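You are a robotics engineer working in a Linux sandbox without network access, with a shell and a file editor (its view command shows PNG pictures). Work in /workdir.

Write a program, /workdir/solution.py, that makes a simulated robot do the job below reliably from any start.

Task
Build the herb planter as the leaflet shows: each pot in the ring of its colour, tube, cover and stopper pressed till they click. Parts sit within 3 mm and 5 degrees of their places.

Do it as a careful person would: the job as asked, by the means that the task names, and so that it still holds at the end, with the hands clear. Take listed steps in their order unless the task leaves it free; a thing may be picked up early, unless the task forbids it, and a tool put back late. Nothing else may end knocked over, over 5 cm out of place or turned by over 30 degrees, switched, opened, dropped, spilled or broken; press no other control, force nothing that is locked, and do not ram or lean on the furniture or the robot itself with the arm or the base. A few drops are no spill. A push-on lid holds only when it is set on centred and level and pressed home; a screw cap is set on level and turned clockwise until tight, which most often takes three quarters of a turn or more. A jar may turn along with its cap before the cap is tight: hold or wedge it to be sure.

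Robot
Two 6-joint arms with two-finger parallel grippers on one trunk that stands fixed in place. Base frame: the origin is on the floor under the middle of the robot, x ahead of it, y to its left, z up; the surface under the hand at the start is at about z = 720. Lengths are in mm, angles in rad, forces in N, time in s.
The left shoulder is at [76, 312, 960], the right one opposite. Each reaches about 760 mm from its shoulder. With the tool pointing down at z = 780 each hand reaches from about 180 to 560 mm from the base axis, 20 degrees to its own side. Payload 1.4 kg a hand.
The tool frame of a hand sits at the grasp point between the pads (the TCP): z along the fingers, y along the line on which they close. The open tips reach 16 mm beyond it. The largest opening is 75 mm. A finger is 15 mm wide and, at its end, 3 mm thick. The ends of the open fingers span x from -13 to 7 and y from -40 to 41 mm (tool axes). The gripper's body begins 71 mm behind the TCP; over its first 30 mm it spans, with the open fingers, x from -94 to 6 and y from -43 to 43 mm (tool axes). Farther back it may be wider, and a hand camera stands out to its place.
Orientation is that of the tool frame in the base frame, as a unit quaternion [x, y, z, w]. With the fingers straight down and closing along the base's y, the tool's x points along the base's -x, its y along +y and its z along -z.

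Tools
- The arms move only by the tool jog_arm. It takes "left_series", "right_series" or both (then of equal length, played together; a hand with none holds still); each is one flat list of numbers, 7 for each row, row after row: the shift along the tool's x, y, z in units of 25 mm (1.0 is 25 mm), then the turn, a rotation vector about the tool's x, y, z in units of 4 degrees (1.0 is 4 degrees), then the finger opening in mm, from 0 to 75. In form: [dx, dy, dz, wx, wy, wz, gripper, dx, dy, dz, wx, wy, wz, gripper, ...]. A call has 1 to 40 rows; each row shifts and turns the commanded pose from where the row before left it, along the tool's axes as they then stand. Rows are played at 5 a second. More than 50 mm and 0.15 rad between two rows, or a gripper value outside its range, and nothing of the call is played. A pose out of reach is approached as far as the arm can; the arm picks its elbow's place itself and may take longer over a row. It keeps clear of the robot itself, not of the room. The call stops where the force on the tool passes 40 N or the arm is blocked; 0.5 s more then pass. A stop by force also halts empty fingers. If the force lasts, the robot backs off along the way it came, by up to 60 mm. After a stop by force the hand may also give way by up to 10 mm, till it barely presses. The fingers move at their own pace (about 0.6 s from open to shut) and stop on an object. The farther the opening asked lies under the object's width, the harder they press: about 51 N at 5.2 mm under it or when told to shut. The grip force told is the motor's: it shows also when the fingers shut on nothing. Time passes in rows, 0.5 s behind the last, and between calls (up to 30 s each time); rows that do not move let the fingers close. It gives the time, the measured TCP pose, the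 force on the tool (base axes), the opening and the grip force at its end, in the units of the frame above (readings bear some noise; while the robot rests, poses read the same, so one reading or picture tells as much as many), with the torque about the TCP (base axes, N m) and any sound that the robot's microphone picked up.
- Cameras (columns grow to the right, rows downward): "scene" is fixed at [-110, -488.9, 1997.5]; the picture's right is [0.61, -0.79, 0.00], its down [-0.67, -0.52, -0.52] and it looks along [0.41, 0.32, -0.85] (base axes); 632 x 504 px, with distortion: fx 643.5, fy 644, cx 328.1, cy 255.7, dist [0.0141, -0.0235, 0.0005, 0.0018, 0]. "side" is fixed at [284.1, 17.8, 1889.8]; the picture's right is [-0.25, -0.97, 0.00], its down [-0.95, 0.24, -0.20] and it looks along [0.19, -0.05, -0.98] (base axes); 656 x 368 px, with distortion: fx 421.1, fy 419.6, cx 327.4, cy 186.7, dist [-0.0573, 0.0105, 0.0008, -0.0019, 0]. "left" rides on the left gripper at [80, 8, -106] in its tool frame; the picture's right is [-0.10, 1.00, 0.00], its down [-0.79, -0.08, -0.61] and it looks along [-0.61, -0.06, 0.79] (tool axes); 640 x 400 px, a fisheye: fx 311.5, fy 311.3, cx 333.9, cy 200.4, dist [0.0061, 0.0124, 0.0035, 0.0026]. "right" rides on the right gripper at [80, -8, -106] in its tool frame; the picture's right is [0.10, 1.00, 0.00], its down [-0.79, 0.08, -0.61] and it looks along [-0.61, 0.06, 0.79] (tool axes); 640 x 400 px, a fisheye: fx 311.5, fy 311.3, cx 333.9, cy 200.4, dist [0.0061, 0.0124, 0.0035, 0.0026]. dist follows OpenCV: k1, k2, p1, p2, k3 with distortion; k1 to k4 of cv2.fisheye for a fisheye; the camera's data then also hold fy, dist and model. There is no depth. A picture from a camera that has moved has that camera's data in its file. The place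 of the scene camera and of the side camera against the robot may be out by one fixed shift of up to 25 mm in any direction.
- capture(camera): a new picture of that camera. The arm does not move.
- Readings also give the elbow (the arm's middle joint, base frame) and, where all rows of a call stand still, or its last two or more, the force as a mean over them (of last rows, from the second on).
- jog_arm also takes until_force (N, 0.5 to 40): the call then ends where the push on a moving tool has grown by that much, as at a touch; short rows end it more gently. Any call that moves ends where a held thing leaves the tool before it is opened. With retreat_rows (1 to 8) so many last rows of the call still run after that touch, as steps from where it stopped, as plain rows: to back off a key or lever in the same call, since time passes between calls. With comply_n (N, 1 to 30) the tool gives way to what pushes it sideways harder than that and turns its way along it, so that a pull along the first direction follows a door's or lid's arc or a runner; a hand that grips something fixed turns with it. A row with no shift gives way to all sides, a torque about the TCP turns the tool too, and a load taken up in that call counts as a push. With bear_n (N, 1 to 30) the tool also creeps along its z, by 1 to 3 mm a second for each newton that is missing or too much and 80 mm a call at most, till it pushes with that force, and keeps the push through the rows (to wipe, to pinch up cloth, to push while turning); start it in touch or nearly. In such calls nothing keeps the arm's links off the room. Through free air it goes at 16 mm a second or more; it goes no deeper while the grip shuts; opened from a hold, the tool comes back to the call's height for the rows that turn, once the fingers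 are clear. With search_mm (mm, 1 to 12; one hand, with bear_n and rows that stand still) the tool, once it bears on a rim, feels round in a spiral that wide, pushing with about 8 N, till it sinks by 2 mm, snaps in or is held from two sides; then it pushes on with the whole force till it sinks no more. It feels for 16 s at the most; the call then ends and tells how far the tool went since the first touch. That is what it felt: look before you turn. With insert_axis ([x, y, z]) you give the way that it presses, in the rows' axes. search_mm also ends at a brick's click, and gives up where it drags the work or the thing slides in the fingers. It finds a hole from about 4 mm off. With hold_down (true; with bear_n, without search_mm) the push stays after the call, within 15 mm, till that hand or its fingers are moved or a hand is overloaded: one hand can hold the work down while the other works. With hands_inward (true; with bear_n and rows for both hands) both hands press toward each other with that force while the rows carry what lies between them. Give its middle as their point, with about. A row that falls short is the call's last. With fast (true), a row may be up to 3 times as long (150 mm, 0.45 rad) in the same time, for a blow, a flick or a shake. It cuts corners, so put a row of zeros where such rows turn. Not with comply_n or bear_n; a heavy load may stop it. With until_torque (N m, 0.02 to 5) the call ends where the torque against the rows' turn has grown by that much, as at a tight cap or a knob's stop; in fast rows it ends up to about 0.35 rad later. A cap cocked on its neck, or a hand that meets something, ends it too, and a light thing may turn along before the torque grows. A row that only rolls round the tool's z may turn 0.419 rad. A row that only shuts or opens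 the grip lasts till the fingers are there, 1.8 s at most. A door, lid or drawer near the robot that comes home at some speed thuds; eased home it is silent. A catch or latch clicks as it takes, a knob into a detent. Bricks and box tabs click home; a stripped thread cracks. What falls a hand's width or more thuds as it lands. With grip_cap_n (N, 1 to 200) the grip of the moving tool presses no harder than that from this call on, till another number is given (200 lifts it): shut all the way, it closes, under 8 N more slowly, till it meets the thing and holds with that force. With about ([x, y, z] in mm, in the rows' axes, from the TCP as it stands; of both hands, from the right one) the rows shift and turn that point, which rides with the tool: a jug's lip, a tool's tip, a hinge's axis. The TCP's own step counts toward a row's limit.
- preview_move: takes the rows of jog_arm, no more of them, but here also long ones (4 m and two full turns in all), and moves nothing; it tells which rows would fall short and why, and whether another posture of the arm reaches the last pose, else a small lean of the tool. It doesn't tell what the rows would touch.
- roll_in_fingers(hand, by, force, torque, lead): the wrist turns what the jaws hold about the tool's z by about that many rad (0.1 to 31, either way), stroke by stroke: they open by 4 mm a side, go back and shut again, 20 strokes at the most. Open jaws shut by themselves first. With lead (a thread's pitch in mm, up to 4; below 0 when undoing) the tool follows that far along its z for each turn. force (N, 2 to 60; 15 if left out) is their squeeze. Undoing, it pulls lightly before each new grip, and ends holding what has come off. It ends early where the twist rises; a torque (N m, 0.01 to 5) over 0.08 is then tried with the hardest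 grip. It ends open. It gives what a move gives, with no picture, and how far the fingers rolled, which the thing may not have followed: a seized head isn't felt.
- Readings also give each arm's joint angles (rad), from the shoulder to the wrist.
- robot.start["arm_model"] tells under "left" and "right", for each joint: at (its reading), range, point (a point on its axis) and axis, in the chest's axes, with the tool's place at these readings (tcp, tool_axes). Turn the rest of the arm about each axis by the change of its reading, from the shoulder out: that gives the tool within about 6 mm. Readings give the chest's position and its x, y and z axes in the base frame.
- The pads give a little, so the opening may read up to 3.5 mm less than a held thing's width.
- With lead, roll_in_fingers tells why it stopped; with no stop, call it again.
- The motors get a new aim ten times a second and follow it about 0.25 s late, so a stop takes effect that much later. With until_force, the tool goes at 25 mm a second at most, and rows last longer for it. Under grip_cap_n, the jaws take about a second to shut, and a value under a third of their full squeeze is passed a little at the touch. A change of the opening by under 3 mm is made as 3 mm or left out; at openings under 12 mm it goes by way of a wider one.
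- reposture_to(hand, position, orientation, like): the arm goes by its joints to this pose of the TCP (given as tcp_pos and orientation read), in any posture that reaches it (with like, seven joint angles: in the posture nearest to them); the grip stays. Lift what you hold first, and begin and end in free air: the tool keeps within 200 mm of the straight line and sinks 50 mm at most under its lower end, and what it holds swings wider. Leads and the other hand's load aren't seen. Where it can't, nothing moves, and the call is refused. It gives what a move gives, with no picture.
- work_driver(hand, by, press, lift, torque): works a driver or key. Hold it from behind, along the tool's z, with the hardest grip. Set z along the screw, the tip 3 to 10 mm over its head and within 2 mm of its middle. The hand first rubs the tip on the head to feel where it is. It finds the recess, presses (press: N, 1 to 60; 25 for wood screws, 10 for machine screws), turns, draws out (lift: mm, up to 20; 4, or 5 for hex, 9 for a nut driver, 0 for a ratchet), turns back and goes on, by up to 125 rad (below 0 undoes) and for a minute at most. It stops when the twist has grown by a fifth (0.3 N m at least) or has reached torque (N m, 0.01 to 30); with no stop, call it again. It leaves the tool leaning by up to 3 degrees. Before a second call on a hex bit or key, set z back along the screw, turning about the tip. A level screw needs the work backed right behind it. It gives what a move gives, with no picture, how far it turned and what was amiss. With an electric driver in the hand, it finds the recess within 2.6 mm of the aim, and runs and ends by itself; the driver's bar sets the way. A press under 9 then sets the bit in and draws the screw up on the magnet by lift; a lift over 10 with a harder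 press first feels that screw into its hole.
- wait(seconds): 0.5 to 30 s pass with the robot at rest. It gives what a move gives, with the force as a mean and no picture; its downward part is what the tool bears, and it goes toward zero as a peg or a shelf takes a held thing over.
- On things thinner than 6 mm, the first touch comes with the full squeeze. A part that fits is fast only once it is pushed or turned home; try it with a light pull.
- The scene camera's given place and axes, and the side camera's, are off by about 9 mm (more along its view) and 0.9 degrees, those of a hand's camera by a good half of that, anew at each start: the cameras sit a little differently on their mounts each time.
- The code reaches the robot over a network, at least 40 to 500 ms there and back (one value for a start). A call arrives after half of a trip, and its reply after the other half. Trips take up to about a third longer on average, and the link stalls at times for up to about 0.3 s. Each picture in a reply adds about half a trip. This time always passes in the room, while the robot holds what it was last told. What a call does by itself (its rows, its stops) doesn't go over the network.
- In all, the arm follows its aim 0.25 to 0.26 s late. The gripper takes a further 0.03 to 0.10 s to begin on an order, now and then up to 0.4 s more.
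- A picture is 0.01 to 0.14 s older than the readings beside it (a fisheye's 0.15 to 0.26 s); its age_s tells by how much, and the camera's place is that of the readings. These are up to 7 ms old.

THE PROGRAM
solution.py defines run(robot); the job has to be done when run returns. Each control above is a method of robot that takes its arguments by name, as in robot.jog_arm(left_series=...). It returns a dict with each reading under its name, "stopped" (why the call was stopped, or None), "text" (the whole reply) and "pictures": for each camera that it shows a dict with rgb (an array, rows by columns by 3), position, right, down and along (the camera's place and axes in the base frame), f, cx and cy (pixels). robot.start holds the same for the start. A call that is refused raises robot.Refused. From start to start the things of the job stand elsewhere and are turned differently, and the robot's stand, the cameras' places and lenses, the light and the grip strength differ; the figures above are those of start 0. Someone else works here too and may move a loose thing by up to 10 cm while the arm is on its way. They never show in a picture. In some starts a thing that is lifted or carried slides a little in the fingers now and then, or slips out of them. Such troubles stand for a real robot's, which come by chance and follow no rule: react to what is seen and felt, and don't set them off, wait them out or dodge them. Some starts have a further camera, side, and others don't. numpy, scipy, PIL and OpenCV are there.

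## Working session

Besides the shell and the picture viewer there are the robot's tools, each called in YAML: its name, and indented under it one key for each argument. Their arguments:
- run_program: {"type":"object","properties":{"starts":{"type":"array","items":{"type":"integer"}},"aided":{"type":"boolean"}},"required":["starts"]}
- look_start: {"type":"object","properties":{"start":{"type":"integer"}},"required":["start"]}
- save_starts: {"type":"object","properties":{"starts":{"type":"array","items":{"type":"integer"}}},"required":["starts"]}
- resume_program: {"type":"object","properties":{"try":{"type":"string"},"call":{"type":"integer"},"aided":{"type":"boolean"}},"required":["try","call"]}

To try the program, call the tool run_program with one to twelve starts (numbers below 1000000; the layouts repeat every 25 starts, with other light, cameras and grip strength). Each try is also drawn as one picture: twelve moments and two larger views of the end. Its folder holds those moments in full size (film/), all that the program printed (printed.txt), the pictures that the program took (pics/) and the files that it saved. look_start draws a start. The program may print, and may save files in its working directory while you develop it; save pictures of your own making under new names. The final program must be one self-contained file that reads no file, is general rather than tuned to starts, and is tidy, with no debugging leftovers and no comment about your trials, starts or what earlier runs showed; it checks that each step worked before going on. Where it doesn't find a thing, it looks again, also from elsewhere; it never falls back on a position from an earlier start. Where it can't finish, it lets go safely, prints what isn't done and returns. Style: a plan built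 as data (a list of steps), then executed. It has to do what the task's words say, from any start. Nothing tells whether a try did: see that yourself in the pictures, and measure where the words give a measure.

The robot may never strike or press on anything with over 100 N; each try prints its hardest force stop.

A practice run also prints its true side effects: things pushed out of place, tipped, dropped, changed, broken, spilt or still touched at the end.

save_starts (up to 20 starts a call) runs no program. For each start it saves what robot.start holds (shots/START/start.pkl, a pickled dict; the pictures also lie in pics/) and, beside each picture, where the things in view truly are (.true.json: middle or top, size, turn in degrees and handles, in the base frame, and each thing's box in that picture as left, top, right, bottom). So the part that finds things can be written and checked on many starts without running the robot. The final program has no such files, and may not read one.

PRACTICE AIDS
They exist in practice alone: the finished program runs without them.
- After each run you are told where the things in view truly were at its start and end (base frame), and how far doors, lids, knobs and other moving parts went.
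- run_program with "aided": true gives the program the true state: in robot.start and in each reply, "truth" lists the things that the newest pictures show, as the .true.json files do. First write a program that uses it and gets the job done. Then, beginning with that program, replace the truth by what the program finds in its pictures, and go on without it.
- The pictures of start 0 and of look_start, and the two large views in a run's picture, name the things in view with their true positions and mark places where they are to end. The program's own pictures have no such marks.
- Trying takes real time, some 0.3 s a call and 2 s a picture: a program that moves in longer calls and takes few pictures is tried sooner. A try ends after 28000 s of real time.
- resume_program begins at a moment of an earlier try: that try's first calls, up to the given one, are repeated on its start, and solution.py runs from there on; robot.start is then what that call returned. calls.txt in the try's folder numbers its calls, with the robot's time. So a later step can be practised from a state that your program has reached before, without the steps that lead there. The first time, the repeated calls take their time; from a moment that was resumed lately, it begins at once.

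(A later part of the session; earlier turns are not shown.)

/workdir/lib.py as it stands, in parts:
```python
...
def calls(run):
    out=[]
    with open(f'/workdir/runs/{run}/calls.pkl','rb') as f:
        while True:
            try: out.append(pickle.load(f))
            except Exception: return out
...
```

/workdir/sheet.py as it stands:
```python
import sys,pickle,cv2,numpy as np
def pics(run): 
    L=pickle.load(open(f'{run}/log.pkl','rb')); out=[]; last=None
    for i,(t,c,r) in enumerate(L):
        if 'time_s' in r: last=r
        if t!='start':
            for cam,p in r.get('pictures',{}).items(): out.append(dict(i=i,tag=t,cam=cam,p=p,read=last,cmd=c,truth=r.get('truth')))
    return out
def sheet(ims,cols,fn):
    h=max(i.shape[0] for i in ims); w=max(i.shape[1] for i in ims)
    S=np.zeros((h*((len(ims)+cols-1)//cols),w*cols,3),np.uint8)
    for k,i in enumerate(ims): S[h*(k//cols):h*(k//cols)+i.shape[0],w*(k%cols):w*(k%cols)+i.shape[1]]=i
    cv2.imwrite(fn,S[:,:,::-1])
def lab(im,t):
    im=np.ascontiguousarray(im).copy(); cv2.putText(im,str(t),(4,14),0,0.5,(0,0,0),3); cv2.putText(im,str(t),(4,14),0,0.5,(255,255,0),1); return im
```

View /workdir/runs/037_start46/film.png

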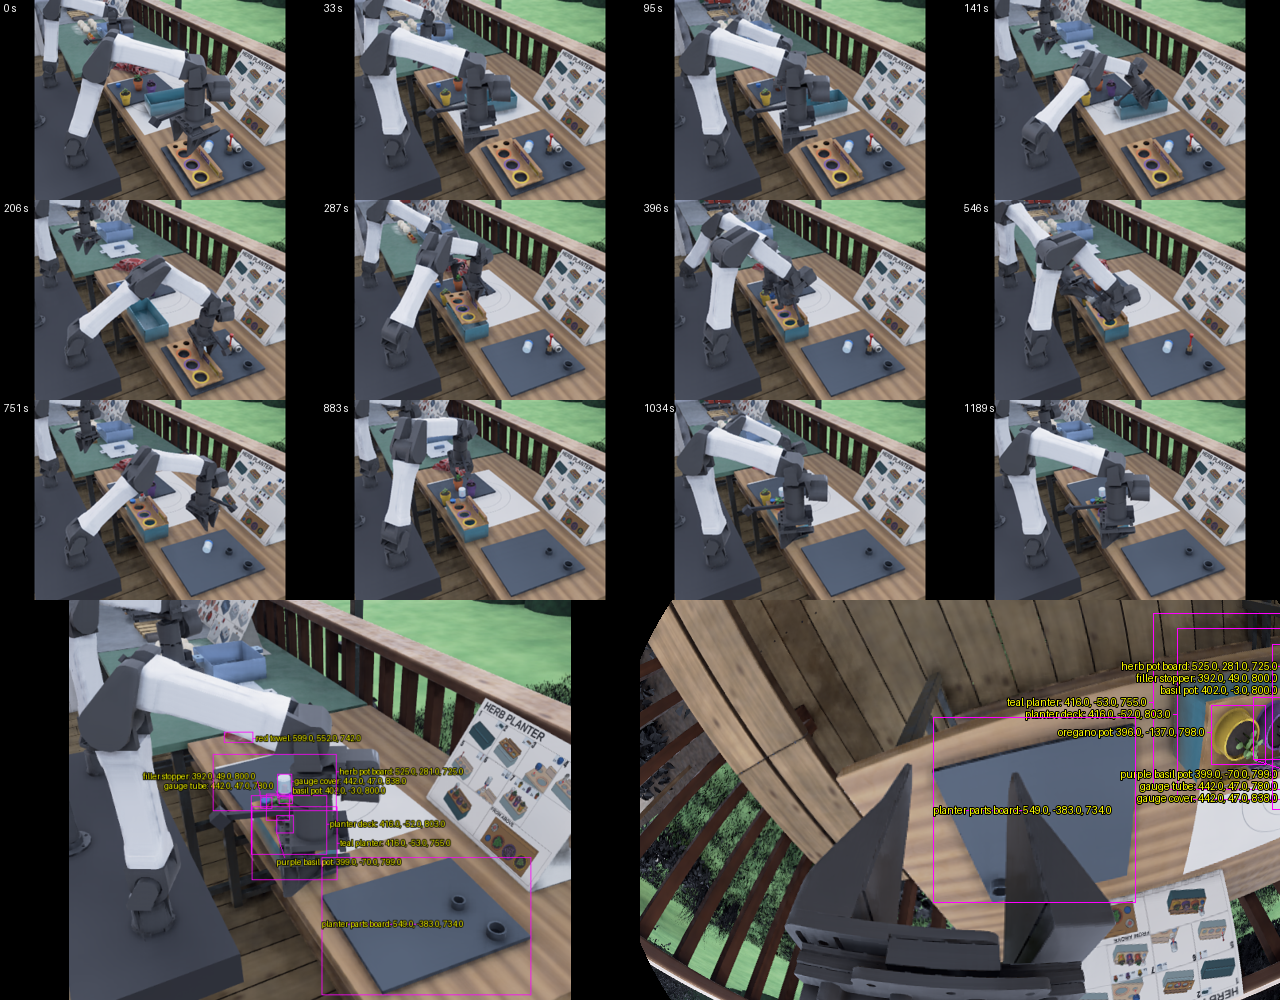

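View /workdir/runs/037_start43/film.png

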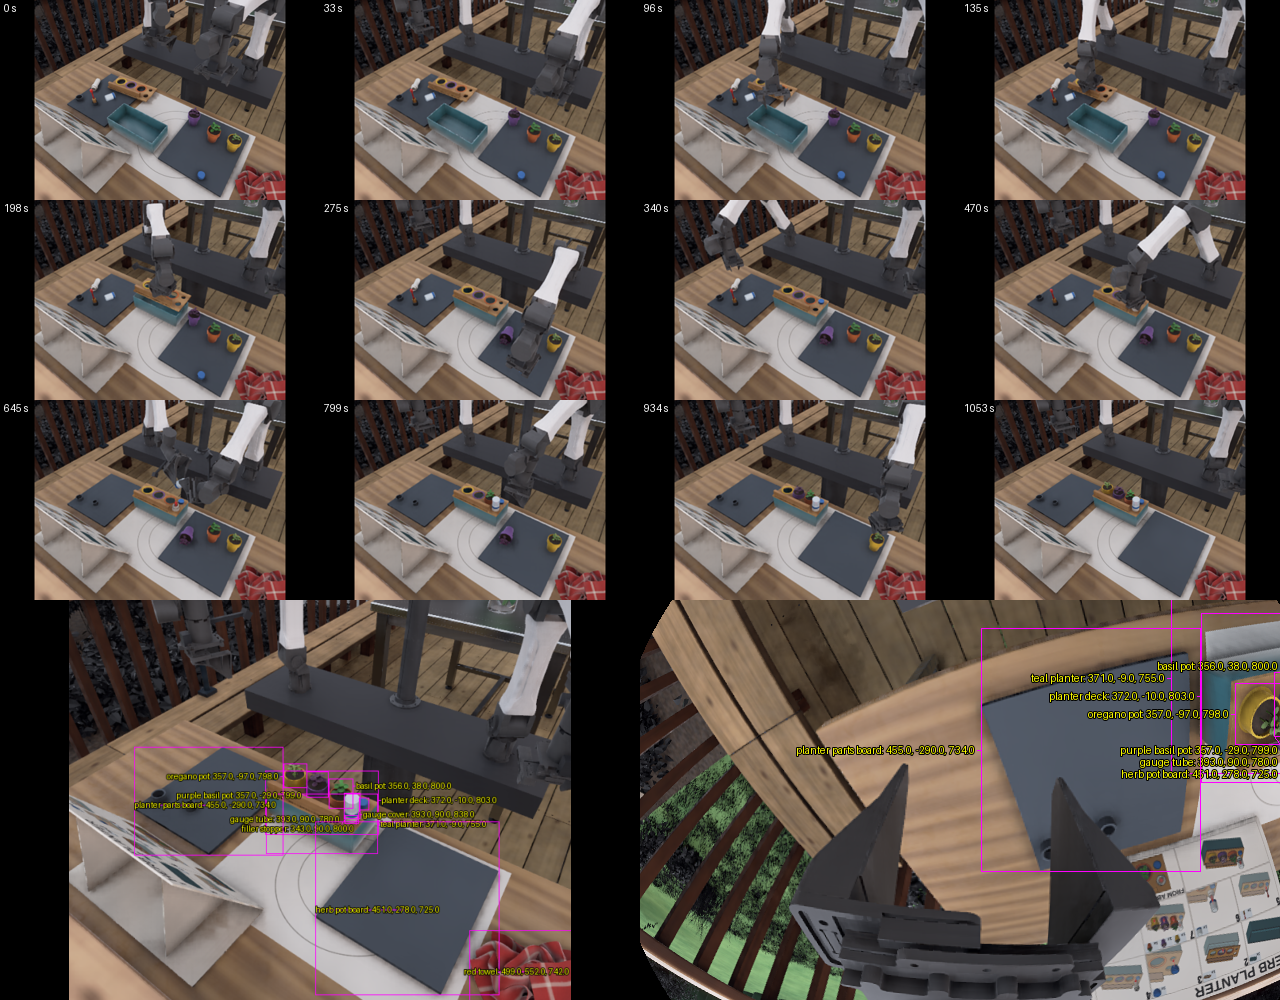

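```bash
cd /workdir && cat rg.sh th.py pv.py; bash rg.sh 037_start43 110 232 | cut -c1-200 | head -150
```

```text
#!/bin/bash
# rg.sh RUN FROM TO [exclude-regex] [width]
awk -F'[][]' -v a=$2 -v b=$3 '$2>=a && $2<=b' /workdir/runs/$1/trace.txt | grep -v "\] chi\|candidate\|${4:-settle\|observe}" | sed 's/np.float64(\(-\?[0-9]*\.[0-9][0-9]\?\)[0-9e-]*)/\1/g; s/\(\.[0-9][0-9]\)[0-9]\+/\1/g; s/  */ /g' | cut -c1-${5:-170}
# th.py RUN name... : when things truly moved
from lib import *
import sys
C=calls(sys.argv[1]); last={}
for n,(k,a,r) in enumerate(C):
    for t in r.get('truth') or []:
        for name in sys.argv[4:]:
            if t['name']==TRUE[name]:
                v=np.array([*t['centre'],t['tilt']])
                if int(sys.argv[2])<=n<=int(sys.argv[3]) and (name not in last or np.abs(v-last[name]).max()>1.5): print(n,name,*v.astype(int),'yaw',int(t['yaw']),end=' | '); last[name]=v
# pv.py RUN FROM TO [hand] : the program's pictures as a sheet
from lib import *
import sys
C=calls(sys.argv[1]); ims=[lab(np.clip(255*(r['pictures'][a['camera']]['rgb']/255)**.8,0,255).astype(np.uint8),'%d %s'%(i,a['camera'])) for i,(k,a,r) in enumerate(C) if k=='capture' and int(sys.argv[2])<=i<=int(sys.argv[3]) and a['camera'].startswith((sys.argv[4:] or [''])[0])]
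ims=[ims[i] for i in np.unique(np.linspace(0,len(ims)-1,min(9,len(ims))).astype(int))]
sheet(ims,3,'v/a.jpg')
[115] DONE draw the planter near
[120] in hand deck 0.92 [ 0.51 0.36 0.48 0.01 -0. 0. ]
[121] lookers 2
[124] in hand deck 0.93 [0.54 0.4 0.48 0.01 0. 0. ]
[131] dipped [-8.84 -4.61 20.79 -9.47 -4.81 14.43 -9.09 -3.83 9.94 -9.72 -4.03 3.58]
[137] in hand deck 0.93 [ 0.58 0.43 0.41 0.01 -0. 0. ]
[138] level [ 2.11 1.62 -2.06 2.22 1.62 -2.64 2.11 1.38 -0.75 2.22 1.37 -1.32] [0.2, 0.5, 11.5]
[141] in hand deck 0.94 [ 0.57 0.46 0.48 0.01 -0. 0. ]
[142] before release deck [ 2.41 -0.95 0.6 ]
[150] released deck [ 2.57 -1.26 0.38] T:deck [372.0, -10.0, 803.0] y-89 t0 T:planter [371.0, -9.0, 755.0] y-89 t0
[150] DONE lay the deck into the planter
[159] fetch stopper left 0.95 18 [ -0.96 0. -0.3 0. 1. 0. 0.3 0. -0.96 590.34 330.84 754.3 ]
[177] take miss stopper [ 1.26 -0.06 -1.53] 0 room 8.9
[178] gripped 25.5 51.5
[181] in hand stopper 0.85 [-2.38 -0.18 1.76 -0.01 -0.01 -0. ]
[185] in hand stopper 0.74 [-2.19 -0.21 1.77 -0.01 -0.03 0. ]
[186] lookers 2
[189] in hand stopper 0.77 [-2. -0.23 1.62 -0.01 -0.02 -0. ]
[195] in hand stopper 0.78 [-2.79 -0.26 2.35 -0.02 -0.03 0. ]
[196] peck stopper 0 bias 0.0 [-2.24 -2.97 0.04] 1.1 [-1.0, 0.8, 8.4]
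[208] in hand stopper 0.82 [-3.24 -0.31 2.42 -0.02 -0.01 -0. ]
[209] peck stopper 1 bias 1.9 [ 0.52 0.46 -4.45] 0.8 [-0.2, -1.0, 1.4]
[212] in hand stopper 0.76 [-3.48 -0.31 2.41 -0.02 0.02 -0. ]
[213] further [ 0.25 -7.73 1.5 ] [0.6, -0.9, 5.9]
[215] home stopper 0 [0.28 1.94 0.42] [1.6, -0.4, 3.2]
[217] home stopper 6 [1.62 0.43 0.3 ] [-0.5, -0.2, 11.1]
[218] heard/stopped snap None
[219] home stopper 12 [ 2.95 -1.07 0.34] [0.6, 0.7, 17.7]
[222] in hand stopper 0 [-3.81 -0.3 2.45 -0.02 0.03 0. ]
[223] before release stopper [0.49 0.48 0.13]
[229] released stopper [0.21 0.39 0.1 ] T:stopper [343.0, 90.0, 800.0] y-156 t0 T:deck [372.0, -10.0, 803.0] y-89 t0
[229] DONE press the stopper in
```

```bash
cd /workdir && ls; ls runs/037_start43 runs/037_start43/film; ls shots | head -40; ls shots/21 shots/21/pics; cat shots/21/pics/000_scene.true.json | head -80
```

```text
__pycache__
b1.py
b2.py
b3.py
b4.py
b5.py
b6.py
ba1.py
ba2.py
ba3.py
ba4.py
ba5.py
body.pkl
body2.pkl
build.py
cal.pkl
col.py
cq.py
cups.pkl
d1.py
d2.py
dbg.py
dbg1.py
det.py
dev.py
dl.py
dv.py
ed.py
fing.pkl
fing.py
fl.py
fv.py
gl.sh
gv.py
jolt.py
jolt2.py
jolt3.py
k0.py
k1.py
kin.py
lf.py
lib.py
lint.py
maps.py
mt.py
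np14.py
pd.py
pf.py
pics
pk.py
plan_all.py
plan_near.py
prof.py
pv.py
pz.py
rec.py
rg.sh
rs.py
runs
sh.py
sheet.py
shots
slip.py
sm.py
sn.py
sn2.py
solution.py
src
src_022
src_025
src_027
src_029
src_030
src_v1
st.py
start0
t1.py
t2.py
t3.py
t4.py
t5.py
t6.py
t7.py
t_gl.py
t_job.py
t_press.py
t_probe.py
t_probe2.py
t_s1.py
t_s2.py
t_show.py
t_survey.py
tab.py
th.py
tr.sh
tv.py
ud.py
ud2.py
us.py
v
vis.py
runs/037_start43:
calls.pkl
calls.txt
film
film.png
pics
printed.txt
solution.py
trace.txt
tracks.pkl

runs/037_start43/film:
00_0s.png
01_33s.png
02_96s.png
03_135s.png
04_198s.png
05_275s.png
06_340s.png
07_470s.png
08_645s.png
09_799s.png
10_934s.png
11_1053s.png
0
1
10
11
12
13
14
15
16
17
18
19
2
20
21
22
23
24
3
4
5
6
7
8
9
shots/21:
pics
start.pkl

shots/21/pics:
000_left.json
000_left.png
000_left.true.json
000_right.json
000_right.png
000_right.true.json
000_scene.json
000_scene.png
000_scene.true.json
000_side.json
000_side.png
000_side.true.json
{"time_s": 0.0, "things": [{"name": "teal planter", "centre": [591.0, 34.0, 755.0], "size": [250.0, 116.0, 70.0], "yaw": -8.0, "tilt": 0, "foot_top_z": [720.0, 790.0], "box": [227, 282, 352, 396]}, {"name": "planter deck", "centre": [469.0, -378.0, 751.0], "size": [250.0, 116.0, 43.0], "yaw": -94.0, "tilt": 0, "foot_top_z": [730.0, 773.0], "box": [162, 209, 254, 269]}, {"name": "basil pot", "centre": [506.0, 262.0, 778.0], "size": [54.0, 54.0, 95.0], "yaw": 139.0, "tilt": 0, "foot_top_z": [730.0, 825.0], "box": [394, 335, 422, 378]}, {"name": "purple basil pot", "centre": [548.0, 176.0, 777.0], "size": [54.0, 54.0, 93.0], "yaw": 77.0, "tilt": 0, "foot_top_z": [730.0, 823.0], "box": [347, 329, 374, 369]}, {"name": "oregano pot", "centre": [391.0, 153.0, 776.0], "size": [54.0, 54.0, 92.0], "yaw": -43.0, "tilt": 0, "foot_top_z":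 [730.0, 822.0], "box": [379, 281, 403, 317]}, {"name": "level float", "centre": [628.0, -399.0, 779.0], "size": [17.0, 17.0, 98.0], "yaw": -94.0, "tilt": 0, "foot_top_z": [730.0, 828.0], "box": [142, 239, 158, 268]}, {"name": "gauge tube", "centre": [671.0, -372.0, 745.0], "size": [32.0, 30.0, 86.0], "yaw": -10.0, "tilt": 88, "foot_top_z": [728.0, 761.0], "box": [132, 266, 159, 293]}, {"name": "gauge cover", "centre": [564.0, -343.0, 747.0], "size": [34.0, 34.0, 49.0], "yaw": 45.0, "tilt": 90, "foot_top_z": [730.0, 764.0], "box": [179, 250, 195, 271]}, {"name": "filler stopper", "centre": [415.0, 348.0, 741.0], "size": [27.0, 27.0, 23.0], "yaw": 67.0, "tilt": 0, "foot_top_z": [730.0, 753.0], "box": [457, 349, 471, 364]}, {"name": "planter parts board", "centre": [549.0, -383.0, 734.0], "size": [270.0, 320.0, 28.0], "yaw": -94.0, "tilt": 0, "foot_top_z": [720.0, 748.0], "box": [101, 209, 263, 318]}]}
```

```bash
cd /workdir && python th.py 037_start43 0 660 purple planter; echo; bash rg.sh 037_start43 40 116 | head -40; python - <<'E'
from lib import *
C=calls('037_start43')
for n in range(110,165):
    k,a,r=C[n]
    if k!='capture':
        print(n,k,'L' if 'left_series' in a else '', 'R' if 'right_series' in a else '',np.round(r['left_tcp_pos']),np.round(r['right_tcp_pos']), round(r['time_s']))
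E
```

```text
[42] search planter 2.28 [ 0.01 0.01 1. 564.1 -5.86 720.01]
[42] search deck 1.52 [ 0.01 0. 1. 351.59 -216.15 748.71]
[42] search orange pot 1.19 [ 0.01 0.01 1. 412.89 288.34 730.59]
[42] search purple pot 1.32 [ 0.02 0.01 1. 380.3 177.82 730.94]
[42] search yellow pot 1.57 [ 0.01 0.01 1. 410.05 378.23 730.23]
[42] search float 1.63 [ -0.03 0.01 1. 555.93 -294.32 729.91]
[42] search cover 1.15 [ 0.92 -0.39 -0.02 455.44 -247.18 749.83]
[42] search tube 1.70 [ 0.85 0.52 0.06 410.61 -422.1 746.03]
[42] search stopper 1.45 [ -0.01 -0. 1. 596.15 330.04 723.95]
[42] DONE find the things
[51] berth 3.20 [556.59 -8.4 718.99] -89.44 [375. -10. 720.] -90.0 ['deck']
[72] take miss deck [-2.03 -1.78 -2.01] 0 room 20.0
[77] take miss deck [ 0.48 0.21 -0.51] 0 room 20.0
[78] gripped 12.5 51.3
[81] in hand deck 0.94 [ 0.34 0.26 0.52 0.01 0. -0. ]
[90] berth 0.20 [556.7 -6.44 718.36] -89.00 [375. -10. 720.] -90.0 []
[101] take miss planter [-0.31 -0.48 1.9 ] 0 room 20.0
[102] gripped 4.9 50.6
[115] DONE draw the planter near
110 wait   [366.   3. 872.] [ 244. -412.  961.] 185
112 jog_arm L  [362.  -6. 875.] [ 243. -411.  961.] 188
113 wait   [360.  -6. 875.] [ 243. -411.  961.] 189
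114 wait   [360.  -6. 875.] [ 243. -411.  961.] 190
116 jog_arm L  [254. 409. 963.] [ 243. -411.  961.] 194
117 jog_arm  R [254. 409. 962.] [415. -21. 857.] 198
118 wait   [254. 409. 962.] [413. -20. 857.] 200
119 wait   [254. 409. 962.] [413. -20. 857.] 201
121 jog_arm L  [309. 196. 869.] [414. -20. 857.] 204
122 jog_arm  R [314. 193. 871.] [417. -21. 848.] 205
123 wait   [313. 193. 871.] [418. -20. 848.] 206
126 jog_arm  R [313. 193. 871.] [417. -17. 853.] 208
127 wait   [313. 193. 871.] [417. -17. 853.] 210
128 jog_arm  R [313. 193. 871.] [417. -16. 853.] 211
129 wait   [313. 193. 871.] [417. -16. 853.] 212
130 jog_arm  R [313. 193. 871.] [415. -17. 832.] 214
131 wait   [313. 193. 871.] [415. -17. 832.] 215
132 jog_arm  R [313. 193. 871.] [423. -29. 830.] 217
133 jog_arm  R [313. 193. 870.] [420. -27. 824.] 219
134 wait   [312. 193. 871.] [420. -27. 824.] 220
135 jog_arm  R [312. 193. 870.] [418. -27. 823.] 222
136 wait   [312. 193. 870.] [418. -27. 823.] 223
139 jog_arm  R [312. 193. 870.] [419. -26. 824.] 225
140 wait   [312. 193. 870.] [418. -26. 824.] 226
143 jog_arm  R [312. 193. 870.] [419. -27. 824.] 228
144 jog_arm  R [312. 193. 870.] [419. -27. 824.] 229
145 jog_arm  R [312. 193. 870.] [417. -30. 862.] 231
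146 jog_arm  R [312. 193. 870.] [ 334. -161.  848.] 234
147 wait   [312. 193. 870.] [ 342. -156.  850.] 235
148 wait   [312. 193. 870.] [ 342. -156.  850.] 236
151 jog_arm  R [311. 193. 870.] [ 250. -412.  959.] 239
152 jog_arm L  [549. 317. 824.] [ 245. -410.  962.] 242
153 wait   [549. 318. 824.] [ 245. -410.  962.] 243
154 wait   [549. 318. 824.] [ 245. -410.  962.] 244
156 jog_arm L  [576. 284. 829.] [ 245. -411.  963.] 247
157 wait   [574. 286. 828.] [ 245. -411.  963.] 248
158 wait   [574. 286. 828.] [ 245. -411.  963.] 249
160 jog_arm L  [561. 323. 803.] [ 246. -411.  963.] 252
161 wait   [563. 323. 804.] [ 246. -411.  963.] 253
162 wait   [563. 323. 805.] [ 246. -411.  963.] 254
164 jog_arm L  [572. 324. 781.] [ 246. -411.  963.] 256Traceback (most recent call last):
  File "/workdir/th.py", line 8, in <module>
    if t['name']==TRUE[name]:
                  ~~~~^^^^^^
KeyError: 'purple'
```

```bash
cd /workdir && cat src/p8_job.py
```

```text
# ------------------------------------------------------------------------------------------------- the job

# host, seat: the part's place.  entry: how far above it the part begins to go in.  tips: its points that go in first.
# tight: it has little play there.  clicks: it has to be pressed home.  spare: how far above its seat it may be let go of.
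# squeeze: N.  grasps: to put it in with; other_grasps: only to pick it up with.
Part = namedtuple("Part", "host seat entry tips tight clicks spare squeeze grasps other_grasps")
ORIGIN = np.zeros((1, 3))
PARTS = {
    "deck": Part("planter", shift(z=PLANTER_HEIGHT + DECK_THICKNESS - DECK_LIP), DECK_LIP,
                 box((-118, 118), (-51, 51), (-DECK_THICKNESS,)), True, False, 2, 200,
                 wall_grasps([((x, 47, 14), 0, abs(x - 5) / 40) for x in (5, -20, 30)], 14)
                 + wall_grasps([((-14.5, -16, -6.5), 90, 2)], 24), []),
    "stopper": Part("deck", shift(*STOPPER_HOLE, -9.3), 9.3, ORIGIN, True, True, 0, 200,
                    end_grasps(19.5, 27) + end_grasps(19.5, 27, (-25, -42, -48)),
                    side_grasps((15, 27)) + lengthwise_grasps(23) + side_grasps((12, 27))[4:6] + end_grasps(12, 27, (-135, -150))),
    "tube": Part("deck", shift(*TUBE_HOLE, -60), 60, ORIGIN, True, True, 0, 200, end_grasps(70, 32),
                 side_grasps((35, 26), (22, 26), (46, 26), (10, 26))),
    "float": Part("tube", shift(z=4), 82, ORIGIN, True, False, 52, 200, end_grasps(92.5, 14), side_grasps((20, 17))),
    "cover": Part("tube", shift(z=75), 11, ORIGIN, True, True, 0, 200, end_grasps(33, 34), side_grasps((14, 34), (22, 34))),
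    **{colour + " pot": Part("deck", shift(*ring, -42), 42, ORIGIN, False, False, 20, 35, end_grasps(52.5, 54),
                             side_grasps((28, 43.5), (51, 54))) for colour, ring in RINGS.items()},
}
PLANTER_GRASPS = wall_grasps([((x, s * 55, 54), 0, abs(x) / 150) for x in (-70, 0, 70) for s in (1, -1)]
                             + [((s * 122, y, 54), 90, 0.6) for y in (-30, 0, 30) for s in (1, -1)], 6)
# Where fingertips can bear on a part that stands in its seat: on the tube's collar, on the others' tops.
PRESSES = {"stopper": narrowed(end_grasps(31, 0)[:5], 0), "tube": end_grasps(82.5, 26)[:5], "cover": narrowed(end_grasps(57, 0)[:5], 0)}
HOVER, GUIDING_FORCE, GRIPPED_FORCE, PRESS_FORCES = 20, 12, 24, (12, 20, 28, 35, 48)
REACH = 515  # all of the planter has to be this near for the parts to be put in with ease
Misfit = namedtuple("Misfit", "aside up angle")


def things():
    return [
        Body("pot board", board_shape(), ((330, 640), (50, 450)), slack=0.8, fixed=True, floor=TABLE, top=TABLE + 10),
        Body("parts board", board_shape(), ((330, 640), (-600, -150)), slack=0.8, fixed=True, floor=TABLE, top=TABLE + 10),
        Body("planter", planter_shape(), slack=1.4, floor=TABLE),
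        Body("cups", cups_shape(), fixed=True),
        Body("deck", deck_shape()),
        *(Body(colour + " pot", pot_shape(colour), slack=0.4) for colour in RINGS),
        Body("float", float_shape(), slack=0.3),
        Body("cover", cover_shape()),
        Body("tube", tube_shape(), ((250, 705), (-650, -130))),
        Body("stopper", stopper_shape()),
    ]


def between(start, end, count):
    """Poses along a straight slide on the table."""
    angle = wrap(yaw_of(end) - yaw_of(start))
    return np.array([pose(start[:3, 3] + (end - start)[:3, 3] * t, rot(Z * angle * t) @ start[:3, :3])
                     for t in np.linspace(0, 1, count)])


class Job(Hands):
    def __init__(self, robot):
        super().__init__(robot, things())

    def survey(self):
        scene, pictures = self.scene, []
        for arm in self.arms:
            views = self.sweep(arm, SURVEY)
            if not sum(scene.calibrate(picture) for picture in views):
                raise Trouble(f"the {arm.name} camera does not see its fingers")
            self.driver.restore()
            pictures += views
        self.sketch_boards(pictures)
        loose = [body for body in scene.bodies.values() if not body.fixed]
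        for body in loose:
            self.search(pictures, body, body.area)
        self.sketch_boards(pictures)
        for body in loose:
            if not body.placed:
                self.locate(body)
        fronts = [apply(body.local, body.shape.corners)[:, 0].min() for body in scene.known() if "board" in body.name]
        self.planner.front = max(fronts, default=scene["planter"].local[0, 3] - 215) - 45

    def sketch_boards(self, pictures):
        for name, side in (("pot board", 1), ("parts board", -1)):
            self.scene.sketch([picture for picture in pictures if picture.arm.side == side], self.scene[name])
        self.scene.put(self.scene["cups"], self.scene["parts board"], np.eye(4), 0)
        self.driver.restore()

    def align_board(self):
        """While the float stands in its holder, it tells where the parts board is better than the board's own edges do."""
        board, marker = self.scene["parts board"], self.scene["float"]
        if board.placed and marker.placed and not marker.parent and marker.local[2, 2] > 0.98:
            miss = marker.local[:3, 3] - apply(board.local, FLOAT_HOLDER)
            board.local = pose(miss * [1, 1, 0] * (norm(miss) < 35)) @ board.local

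    def locate(self, body):
        super().locate(body)
        self.align_board()

    # ---- bringing the planter within easy reach

    def berth(self):
        """The best place near the robot to slide the planter to, and the loose things that are in the way there."""
        scene, planter = self.scene, self.scene["planter"]
        start = scene.where(planter)
        others = [body for body in scene.known() if body is not planter and body.parent not in self.arms]
        rim = planter.shape.points[planter.shape.points[:, 2] < 45]
        options = []
        for yaw, x, y in itertools.product((-90 * DEG, yaw_of(start)), (375, 395, 415, 432), range(-130, 110, 12)):
            goal = pose((x, y, TABLE), rot(Z * yaw))
            span = apply(goal, planter.shape.corners)[:, 0]
            if span.min() > self.planner.front and span.max() < REACH - 20:
                cost = (x - 375) / 50 + abs(y + 10) / 200 + 0.3 * abs(wrap(yaw - yaw_of(start))) + 0.5 * abs(wrap(yaw + 90 * DEG))
                options.append((cost, goal))
        best = (np.inf, None, [])
        for cost, goal in sorted(options, key=lambda option: option[0]):
            if cost > best[0]:
                break
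            blockers = []
            for body in others:
                gaps = self.planner.gaps(between(start, goal, 9), rim, [(body.shape, scene.where(body))], False, 50.0)
                if body.fixed:
                    cost += 0.05 * max(0, 15 - gaps[1:].min()) + 100 * (gaps[1:].min() < min(2, gaps[0] - 1))
                elif gaps[1:].min() < min(6, gaps[0] - 1) or gaps[-1] < 6:
                    cost += 3
                    blockers.append(body)
                else:
                    cost += (50 - gaps[-1]) / 60 + 0.05 * max(0, 15 - gaps[1:].min())
            best = min(best, (cost, goal, blockers), key=lambda option: option[0])
        trace("berth", best[0], start[:3, 3], yaw_of(start) / DEG, best[1][:3, 3], yaw_of(best[1]) / DEG, [b.name for b in best[2]])
        return best[1:]

    def set_aside(self, body, keep_clear):
        """Put a thing down, as it lies, on the nearest free spot that is clear of some further obstacles."""
        self.locate(body)
        start, picks = self.scene.where(body), self.picks(body)[:12]
        for where in itertools.islice(self.free_spots(body, start, apply(start, body.shape.centre), keep_clear), 60):
            for choice in picks:
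                if self.place_choices(choice.arm, body, where, 45, [choice.grasp]):
                    self.pick_up(body, choice)
                    self.set_down(choice.arm, body, where)
                    self.locate(body)
                    return
        raise Trouble(f"there is no room to set the {body.name} aside")

    def planter_pick(self, arms, goal):
        """The best way for one of some arms to take the planter and slide it to a goal; or None."""
        planter, options = self.scene["planter"], []
        track = between(self.scene.where(planter), goal, 4)[1:]
        for arm in arms:
            obstacles = self.planner.obstacles(arm, [planter, self.scene["deck"], self.other(arm)])
            for choice in self.pick_choices(arm, planter, PLANTER_GRASPS):
                rating = self.planner.rate(arm, track @ choice.grasp.tool, 20, obstacles, [backed_off(50)]).min()
                options += [choice._replace(rating=choice.rating + rating)] * int(rating > -np.inf)
        return max(options, key=lambda option: option.rating, default=None)

    def lift_deck_clear(self, goal):
        """Hold the deck out of the way, if the other hand can slide the planter meanwhile."""
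        deck = self.scene["deck"]
        self.locate(deck)
        for choice in self.picks(deck):
            if self.planter_pick([self.other(choice.arm)], goal):
                self.pick_up(deck, choice)
                return True
        return False

    def slide_planter(self, choice, goal):
        scene, planter, arm = self.scene, self.scene["planter"], choice.arm
        self.park(self.other(arm))
        self.take(planter, choice, 200)
        try:
            aims = arm.reading_for(between(scene.where(planter), goal, 16)[1:] @ inv(planter.local))
            self.driver.travel(arm, list(aims[joint_margin(aims) > 0]), speed=14, pause=2)
        finally:
            self.driver.rest()
            scene.lay(planter, levelled(scene.where(planter), TABLE), 8)
            self.release(arm, planter)

    def draw_planter(self):
        scene, planter, deck = self.scene, self.scene["planter"], self.scene["deck"]
        for _ in range(8):
            for body in scene.known():
                if body.parent in self.arms and body is not deck:
                    self.put_down(body.parent)
                if body.misses and not body.parent and body is not planter:
                    self.locate(body)
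            self.locate(planter)
            start = scene.where(planter)
            if apply(start, planter.shape.corners)[:, 0].max() < REACH and abs(start[1, 3] + 10) < 140:
                return
            goal, blockers = self.berth()
            way = [(planter.shape, T) for T in between(start, goal, 16)]
            choice = self.planter_pick([arm for arm in self.arms if arm not in self.grasps], goal)
            if blockers:
                if blockers != [deck] or not self.lift_deck_clear(goal):
                    self.set_aside(min(blockers, key=lambda body: body is deck), way)
            elif choice:
                self.slide_planter(choice, goal)
            elif self.grasps:
                self.put_down(deck.parent, way)
            else:
                raise Trouble("the planter cannot be gripped")
        raise Trouble("the planter does not come near")

    # ---- fetching the parts

    def seat(self, body):
        part = PARTS[body.name]
        return self.scene.where(self.scene[part.host]) @ part.seat

    def misfit(self, body):
        """How far a part's tips are from their places, sideways and upward, and by which angle it is off."""
        off, tips = inv(self.seat(body)) @ self.scene.where(body), PARTS[body.name].tips
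        miss = apply(off, tips) - tips
        angle = angle_between(off[:3, 2], Z) if body.round else norm(untwist(off)[3:])
        return Misfit(norm(miss[:, :2]).max(), miss[:, 2].max(), angle)

    def sits(self, body):
        """Whether a part is down in its seat, which then leaves it next to no play sideways."""
        if PARTS[body.name].clicks or not body.placed or body.misses:
            return body.locked
        aside, up, angle = self.misfit(body)
        if body.round:
            return -6 < up < 3.5 and aside < 6 and angle < 5 * DEG
        return abs(up) < 5 and angle < 6 * DEG and aside < 25

    def depth(self, body):
        """How far a part has gone into its seat; 0 if it is elsewhere."""
        aside, up, angle = self.misfit(body)
        return max(0, PARTS[body.name].entry - up) if aside < 10 and up > -15 and angle < 15 * DEG else 0

    def seatings(self, arm, body, grasps=None):
        """How an arm can put a part in."""
        part = PARTS[body.name]
        return self.place_choices(arm, body, self.seat(body) @ shift(z=part.spare), part.entry + 30 - part.spare, grasps)

    def usable(self, arm, body):
        """The grasps by which an arm can put a part in, each costing the more the less easily it does so."""
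        return [grasp._replace(cost=2 - choice.rating) for grasp in PARTS[body.name].grasps
                for choice in self.seatings(arm, body, [grasp])[:1]]

    def pick_up(self, body, choice):
        part = PARTS[body.name]
        self.park(self.other(choice.arm))
        self.take(body, choice, part.squeeze)
        self.lift(choice.arm, 50 + self.depth(body))
        if not self.check_hold(choice.arm, body):
            self.park(choice.arm)
            self.check_hold(choice.arm, body)

    def picks(self, body, without=()):
        """All the ways in which a free hand can pick a part up, the best first."""
        part = PARTS[body.name]
        return sorted((choice for arm in self.arms if arm not in self.grasps
                       for choice in self.pick_choices(arm, body, part.other_grasps + part.grasps, without)),
                      key=lambda choice: -choice.rating)

    def best_pick(self, body, usable, without=()):
        """The best way to pick a part up so that an arm holds it by a grasp usable to it, at once or after changing hands."""
        direct = [choice for arm in self.arms for choice in self.pick_choices(arm, body, usable[arm], without)]
        options = sorted(direct, key=lambda choice: -choice.rating)[:1]
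        if body.round and not (options and options[0].rating > 0):
            tried = set()
            for choice in self.picks(body, without):
                taker = self.other(choice.arm)
                if len(tried) < (6 if options else 16) and (choice.arm, id(choice.grasp.tool)) not in tried and usable[taker]:
                    tried.add((choice.arm, id(choice.grasp.tool)))
                    found = self.planner.meeting(body, choice.arm, choice.grasp, taker, usable[taker])
                    trace("option", choice.arm.name, round(choice.rating, 2), choice.grasp.tool[:3, 2:].T.ravel(), found and round(found[0], 2))
                    if found:
                        options.append(choice._replace(rating=choice.rating + found[0] - 5))
        return max(options, key=lambda option: option.rating, default=None)

    def any_pick(self, body, needed, without=()):
        """A way to pick a part up only to put it down in a better place, with so much room; or None."""
        part = PARTS[body.name]
        grasps = part.grasps + part.other_grasps + skewed(part.other_grasps)
< truncated lines 272-285 >
...PARTS[body.name].grasps[:5])
        self.put_down(body.parent)
        self.locate(body)
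        return True

    def fetch(self, body):
        """Pick a part up, or else make room for that.  Only where nothing else helps may the fingers brush past a thing."""
        usable = {arm: self.usable(arm, body) for arm in self.arms}
        choice = self.best_pick(body, usable)
        beside = [other for other in self.scene.known() if other.rolls and other is not body
                  and self.planner.gaps(other.local[None], other.shape.points, [(body.shape, self.scene.where(body))], False)[0] < 25]
        if choice is None and any(self.best_pick(body, usable, [other]) and self.stand_aside(other) for other in beside):
            return
        choice = choice or self.any_pick(body, 1) or self.any_pick(body, -3) or self.any_pick(body, -3, beside)
        if choice is None:
            raise Trouble(f"there is no way to grip the {body.name}")
        trace("fetch", body.name, choice.arm.name, choice.rating, choice.grasp.opening - choice.grasp.width, choice.tool[:3].T.ravel())
        self.pick_up(body, choice)

    def regrip(self, arm, body):
        """Pass a part that cannot be put in as it is held to the other hand, or else put it down where it is easier to take."""
        usable = {taker: self.usable(taker, body) for taker in self.arms}
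        if not (body.round and self.hand_over(body, usable[self.other(arm)])):
            self.put_down(arm, wanted=usable)

    # ---- putting the parts in

    def over_seat(self, body, height, like=None):
        """The tool's pose that holds a part at a height over its seat."""
        seat = self.seat(body)
        if body.round:
            seat = spun_like(seat, self.scene.where(body) if like is None else like)
        return seat @ shift(z=height) @ inv(body.local)

    def watch(self, body, lookers):
        """Look at a held part and its host with some cameras."""
        host = self.scene[PARTS[body.name].host]
        self.scene.strain(lookers[0])
        self.check_hold(lookers[0], body, host)
        for arm in lookers[1:]:
            self.observe(arm, body, host)
        base = self.scene["planter" if body.name == "deck" else "deck"]
        if base.misses > 1 and (body.round or self.misfit(body).up > DECK_LIP + 4):
            raise Trouble(f"the {base.name} is not where it was")

    def touch_in(self, arm, body, lookers):
        """Get a round part started in its seat by light touches, correcting the aim by sight after each miss."""
        part, driver = PARTS[body.name], self.driver
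        outward = unit((arm.tool[:3, 3] - link_frames(arm.side, arm.joints)[0][:3, 3]) * [1, 1, 0])
        bias = 0.0
        for attempt in range(12):
            spiral = 0.3 * max(0, attempt - 3) * rot(Z * 2.4 * attempt) @ X
            aim = pose(bias * outward + spiral) @ self.over_seat(body, part.entry)
            tip = body.local[:3, 3]
            driver.settle(arm, shift(z=HOVER) @ aim, -Z, tip, 0.8 if part.tight else 1.5, joints=SIDEWAYS_JOINTS)
            driver.plunge(arm, aim, HOVER + 4, 5)
            self.watch(body, lookers)
            trace("peck", body.name, attempt, "bias %.1f" % bias, (inv(self.seat(body)) @ self.scene.where(body))[:3, 3] - Z * part.entry,
                  "%.1f" % (self.misfit(body).angle / DEG), driver.reply[arm.name + "_force"])
            drift = (self.scene.where(body)[:3, 3] - apply(aim, tip)) @ outward
            if body.locked or self.misfit(body).aside < 2.3 + 0.6 * attempt * (not part.tight) + 2.5 * ramp(self.depth(body), 1, 2.5):
                driver.push(arm, self.over_seat(body, part.entry - 11))
                self.watch(body, lookers)
                trace("  further", np.array(self.misfit(body)) / [1, 1, DEG] - [0, part.entry, 0], driver.reply[arm.name + "_force"])
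                if self.depth(body) > 4.5 or body.locked:
                    return
            bias = np.clip(bias - 0.5 * (drift + bias), -4, 4)
            self.lift(arm, HOVER)
            if not self.seatings(arm, body):
                raise Trouble(f"the {body.name} has turned in the fingers")
        raise Trouble(f"the {body.name} does not go in")

    def slide_in(self, arm, body, lookers):
        """Dip one corner of the deck into the planter, slide it against the walls and let the other corners down."""
        tips, driver, planter = PARTS[body.name].tips, self.driver, self.scene["planter"]
        for corner in tips[[3, 1, 3, 2, 1, 0]]:
            toward = np.sign(corner) * [1, 1, 0]
            dip = pose(corner) @ pose(R=rot(np.cross(Z, 0.5 * DECK_LIP * toward / np.abs(corner)))) @ pose(-corner)
            inside, against, level = (self.seat(body) @ pose(mm * toward + Z * z) @ tilt @ inv(body.local)
                                      for mm, z, tilt in ((-7, 0, dip), (8, 0, dip), (8, -5, np.eye(4))))
            driver.settle(arm, shift(z=HOVER) @ inside, -Z, apply(body.local, tips), 1.5, joints=SIDEWAYS_JOINTS)
            driver.plunge(arm, inside, HOVER + 4, 0)
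            trace("dipped", (apply(inv(self.seat(body)) @ self.scene.where(body), tips) - tips).ravel())
            driver.straight(arm, inside, against, speed=5)
            driver.straight(arm, against, level, speed=5)
            driver.rest()
            flat = levelled(self.scene.where(body), self.seat(body)[2, 3] - 3)
            driver.push(arm, flat @ inv(body.local), -7 * Z, apply(body.local, 20 * Y))
            self.scene.loosen(planter, planter.freedom(4))
            self.watch(body, lookers)
            trace("level", (apply(inv(self.seat(body)) @ self.scene.where(body), tips) - tips).ravel(), driver.reply[arm.name + "_force"])
            if abs(self.misfit(body).up) < 6:
                driver.push(arm, flat @ inv(body.local))
                return
            driver.straight(arm, arm.tool, self.over_seat(body, DECK_LIP + HOVER))
            self.watch(body, lookers)
        raise Trouble(f"the {body.name} does not go in")

    def drive_home(self, arm, body):
        """Lower a part that has entered its seat, pushing harder where it stops short, till it rests, clicks or slides."""
        part, driver = PARTS[body.name], self.driver
        force, height = 0, self.misfit(body).up
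        with suppress(Trouble):
            while not body.locked and height > -6 and force <= (GRIPPED_FORCE if part.clicks and height < 8 else GUIDING_FORCE):
                driver.push(arm, self.over_seat(body, max(height - 16, part.spare - 4)), -force * Z, body.local[:3, 3])
                last, height = height, self.misfit(body).up
                trace("home", body.name, force, np.array(self.misfit(body)) / [1, 1, DEG], driver.reply[arm.name + "_force"])
                if not part.clicks and height < part.spare + 2:
                    break
                force += 6 * (height > last - 2.5)
            if force:
                driver.push(arm, self.over_seat(body, height + 0.15 * force - 2))

    def press_home(self, body):
        """Press on a part that stands in its seat with the fingertips till it clicks."""
        scene, driver, part = self.scene, self.driver, PARTS[body.name]
        choices = [choice for arm in self.arms for choice in self.choices(arm, body, scene.where(body), PRESSES[body.name], [backed_off(55)])]
        if not choices:
            raise Trouble(f"there is no way to press the {body.name}")
        choice = max(choices, key=lambda choice: choice.rating)
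        arm, driver.pressed = choice.arm, body
        self.park(self.other(arm))
        self.approach(body, choice)
        above = arm.tool
        try:
            driver.set_grip(arm, 0)
            for force in itertools.takewhile(lambda _: not body.locked, PRESS_FORCES):
                driver.push(arm, shift(z=-4 - max(0, self.misfit(body).up)) @ above, -force * Z, PAD)
                trace("press", body.name, force, apply(inv(self.seat(body)) @ arm.tool, PAD), driver.reply[arm.name + "_force"])
        finally:
            driver.relax(arm)
            driver.set_grip(arm, choice.grasp.opening)
            driver.straight(arm, arm.tool, above @ shift(z=-50))
            if body.locked:
                scene.put(body, scene[part.host], spun_like(part.seat, body.local), spread(0.3, 0.3))
        if not body.locked:
            raise Trouble(f"the {body.name} does not click")

    def bring_watcher(self, arm, body):
        """Bring an arm's camera to where it sees the way of a part into its seat; False if there is no such place."""
        part, other = PARTS[body.name], self.other(arm)
        holder = [self.over_seat(body, part.entry + height) for height in (-12, 25)] if body.parent is other else None
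        if body.round:
            point = apply(self.seat(body), Z * part.entry)
        else:
            point = max(apply(self.seat(body), box((-126, 126), (0,), (-20,))), key=lambda end: arm.side * end[1])
        for _ in range(4):
            with suppress(Trouble):
                return self.view(arm, body, point, 210, [other.tool], holder, slant=25)
            self.park(arm)
        return False

    def insert(self, arm, body, planned):
        part, helper = PARTS[body.name], self.other(arm)
        self.park(helper)
        self.move(arm, self.over_seat(body, part.entry + 30, planned @ body.local))
        self.watch(body, [arm])
        lookers = [arm] + [helper] * (part.tight and self.bring_watcher(helper, body))
        trace("lookers", len(lookers))
        self.driver.straight(arm, arm.tool, self.over_seat(body, part.entry + HOVER))
        self.watch(body, lookers)
        if not self.seatings(arm, body):
            raise Trouble(f"the {body.name} has slid in the fingers")
        self.driver.pressed = body if part.clicks else None
        if body.round:
            self.touch_in(arm, body, lookers)
            if part.entry > 15:
                self.park(helper)
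                lookers = [arm]
            self.drive_home(arm, body)
        else:
            self.slide_in(arm, body, lookers)
        self.watch(body, lookers)
        self.leave_in_seat(arm, body)
        if not body.round:
            self.bring_watcher(arm, body)
        for looker in lookers:
            self.observe(looker, body, self.scene[part.host])
        trace("released", body.name, np.array(self.misfit(body)) / [1, 1, DEG])

    def leave_in_seat(self, arm, body):
        scene, part = self.scene, PARTS[body.name]
        trace("before release", body.name, np.array(self.misfit(body)) / [1, 1, DEG])
        scene.attach(body, scene[part.host], (1.5, 1.5, 1.5 + part.spare), 60 / body.shape.radius)
        if body.locked or body.round and not part.clicks and self.misfit(body).up < part.spare + 4:
            scene.put(body, scene[part.host], spun_like(part.seat, body.local), spread(0.3, 0.3) if body.locked else spread(1.2, 1.5))
        self.release(arm, body)

    def join_deck_and_planter(self):
        """From now on the planter is followed by way of the deck, which shows better."""
        scene, deck, planter = self.scene, self.scene["deck"], self.scene["planter"]
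        scene.attach(deck, None, 0, 0)
        scene.put(planter, deck, inv(PARTS["deck"].seat), spread(0.5, 0.2))
        planter.fixed, planter.misses, deck.floor = True, 0, TABLE + PLANTER_HEIGHT - DECK_LIP
        deck.top = deck.floor + DECK_THICKNESS
        scene.expect(deck, levelled(deck.local, deck.top), ORIGIN[0], (50, 50, 0.5), (0.2, 0.2, 20))

    def fit(self, name):
        """Bring a part to its seat from wherever it is now."""
        body, base = self.scene[name], self.scene["planter" if name == "deck" else "deck"]
        for _ in range(12):
            if base.misses and body.parent is not base:
                self.locate(base)
            if body.parent in self.arms:
                arm = body.parent
                choices = self.seatings(arm, body)
                if body.misses > 1:
                    self.put_down(arm)
                elif choices:
                    self.insert(arm, body, choices[0].tool)
                else:
                    self.regrip(arm, body)
            elif not self.sits(body):
                self.locate(body)
                if PARTS[name].clicks and self.depth(body) > PARTS[name].entry - 6:
                    self.press_home(body)
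                elif not self.sits(body):
                    self.fetch(body)
            else:
                if name == "deck":
                    self.join_deck_and_planter()
                return
        raise Trouble(f"the {name} does not come to sit")

    def check_deck(self):
        """Measure anew whether the deck lies down in the planter, and lay it in again if it doesn't."""
        scene, deck, planter = self.scene, self.scene["deck"], self.scene["planter"]
        if planter.fixed:
            scene.loosen(deck, deck.doubt((1, 1, 4), (1.5, 1.5, 0.3)))
            self.locate(deck)
            trace("deck check", apply(scene.where(deck), PARTS["deck"].tips)[:, 2] - deck.floor, deck.misses)
            if apply(scene.where(deck), PARTS["deck"].tips)[:, 2].max() > deck.floor + 4.5:
                planter.fixed = False
                scene.lay(planter, levelled(scene.where(planter), TABLE), 5)
                self.locate(planter)
        self.fit("deck")

    def check_pots(self):
        for colour in RINGS:
            self.locate(self.scene[colour + " pot"])
            trace("pot check", colour, np.array(self.misfit(self.scene[colour + " pot"])) / [1, 1, DEG])
            self.fit(colour + " pot")

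    def recover(self):
        """After trouble: note what has fallen out of a hand, and bring the hands into free air."""
        driver = self.driver
        driver.rest()
        for arm in list(self.grasps):
            body = next(iter(self.planner.carried(arm)), None)
            if body is None:
                self.release(arm, None, (12,))
            elif body.locked:
                self.leave_in_seat(arm, body)
            elif not self.holds(arm):
                self.note_loss(arm, body)
        arms = sorted(self.arms, key=lambda arm: arm in self.grasps)
        for arm in arms:
            with suppress(Trouble):
                if arm in self.grasps:
                    self.lift(arm, max(45, 25 + self.depth(self.planner.carried(arm)[0])))
                elif self.planner.room(arm.tool[None], arm.opening, self.planner.obstacles(arm, [self.other(arm)]), 30.0)[0] < 25:
                    driver.straight(arm, arm.tool, arm.tool @ shift(z=-45))
        for arm in arms:
            with suppress(Trouble):
                if self.planner.spacing(arm.tool[None], self.other(arm).tool)[0] < 220:
                    self.park(arm)

    def clear_away(self):
        """Put down whatever is still held and take the hands out of the way."""
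        for arm in list(self.grasps):
            self.put_down(arm)
        for arm in self.arms:
            self.park(arm)
```

```bash
cd /workdir && python th.py 037_start43 0 660 "purple pot" planter deck; echo; python pv.py 037_start43 120 150 left
```

```text
0 planter 546 -13 755 0 yaw -90 | 0 deck 341 -218 751 0 yaw -84 | 0 purple pot 372 175 777 0 yaw -104 | 70 deck 343 -218 751 0 yaw -84 | 79 deck 342 -218 798 0 yaw -84 | 82 deck 267 -381 940 1 yaw 161 | 98 deck 265 -380 940 1 yaw 159 | 103 planter 371 -9 755 0 yaw -89 | 117 deck 367 -3 837 1 yaw -89 | 121 purple pot 405 181 777 3 yaw -104 | 122 deck 369 -3 828 1 yaw -89 | 122 purple pot 469 193 757 79 yaw -83 | 126 deck 370 -1 835 5 yaw -89 | 129 deck 370 1 835 5 yaw -89 | 130 deck 368 -1 815 5 yaw -89 | 132 deck 374 -11 813 6 yaw -89 | 133 deck 373 -10 806 2 yaw -89 | 135 deck 372 -10 804 1 yaw -89 | 607 purple pot 470 191 757 79 yaw -83 | 608 purple pot 464 193 800 80 yaw -82 | 611 purple pot 478 -130 894 59 yaw -179 | 612 purple pot 481 -134 899 58 yaw -179 | 630 purple pot 481 -135 895 57 yaw -179 | 636 purple pot 354 -32 868 1 yaw -49 | 639 purple pot 357 -32 860 1 yaw -49 | 642 purple pot 358 -30 860 1 yaw -49 | 644 purple pot 357 -29 836 1 yaw -49 | 647 purple pot 358 -28 830 0 yaw -49 | 650 purple pot 357 -29 814 0 yaw -49 | 654 purple pot 357 -29 799 0 yaw -49 | 
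```

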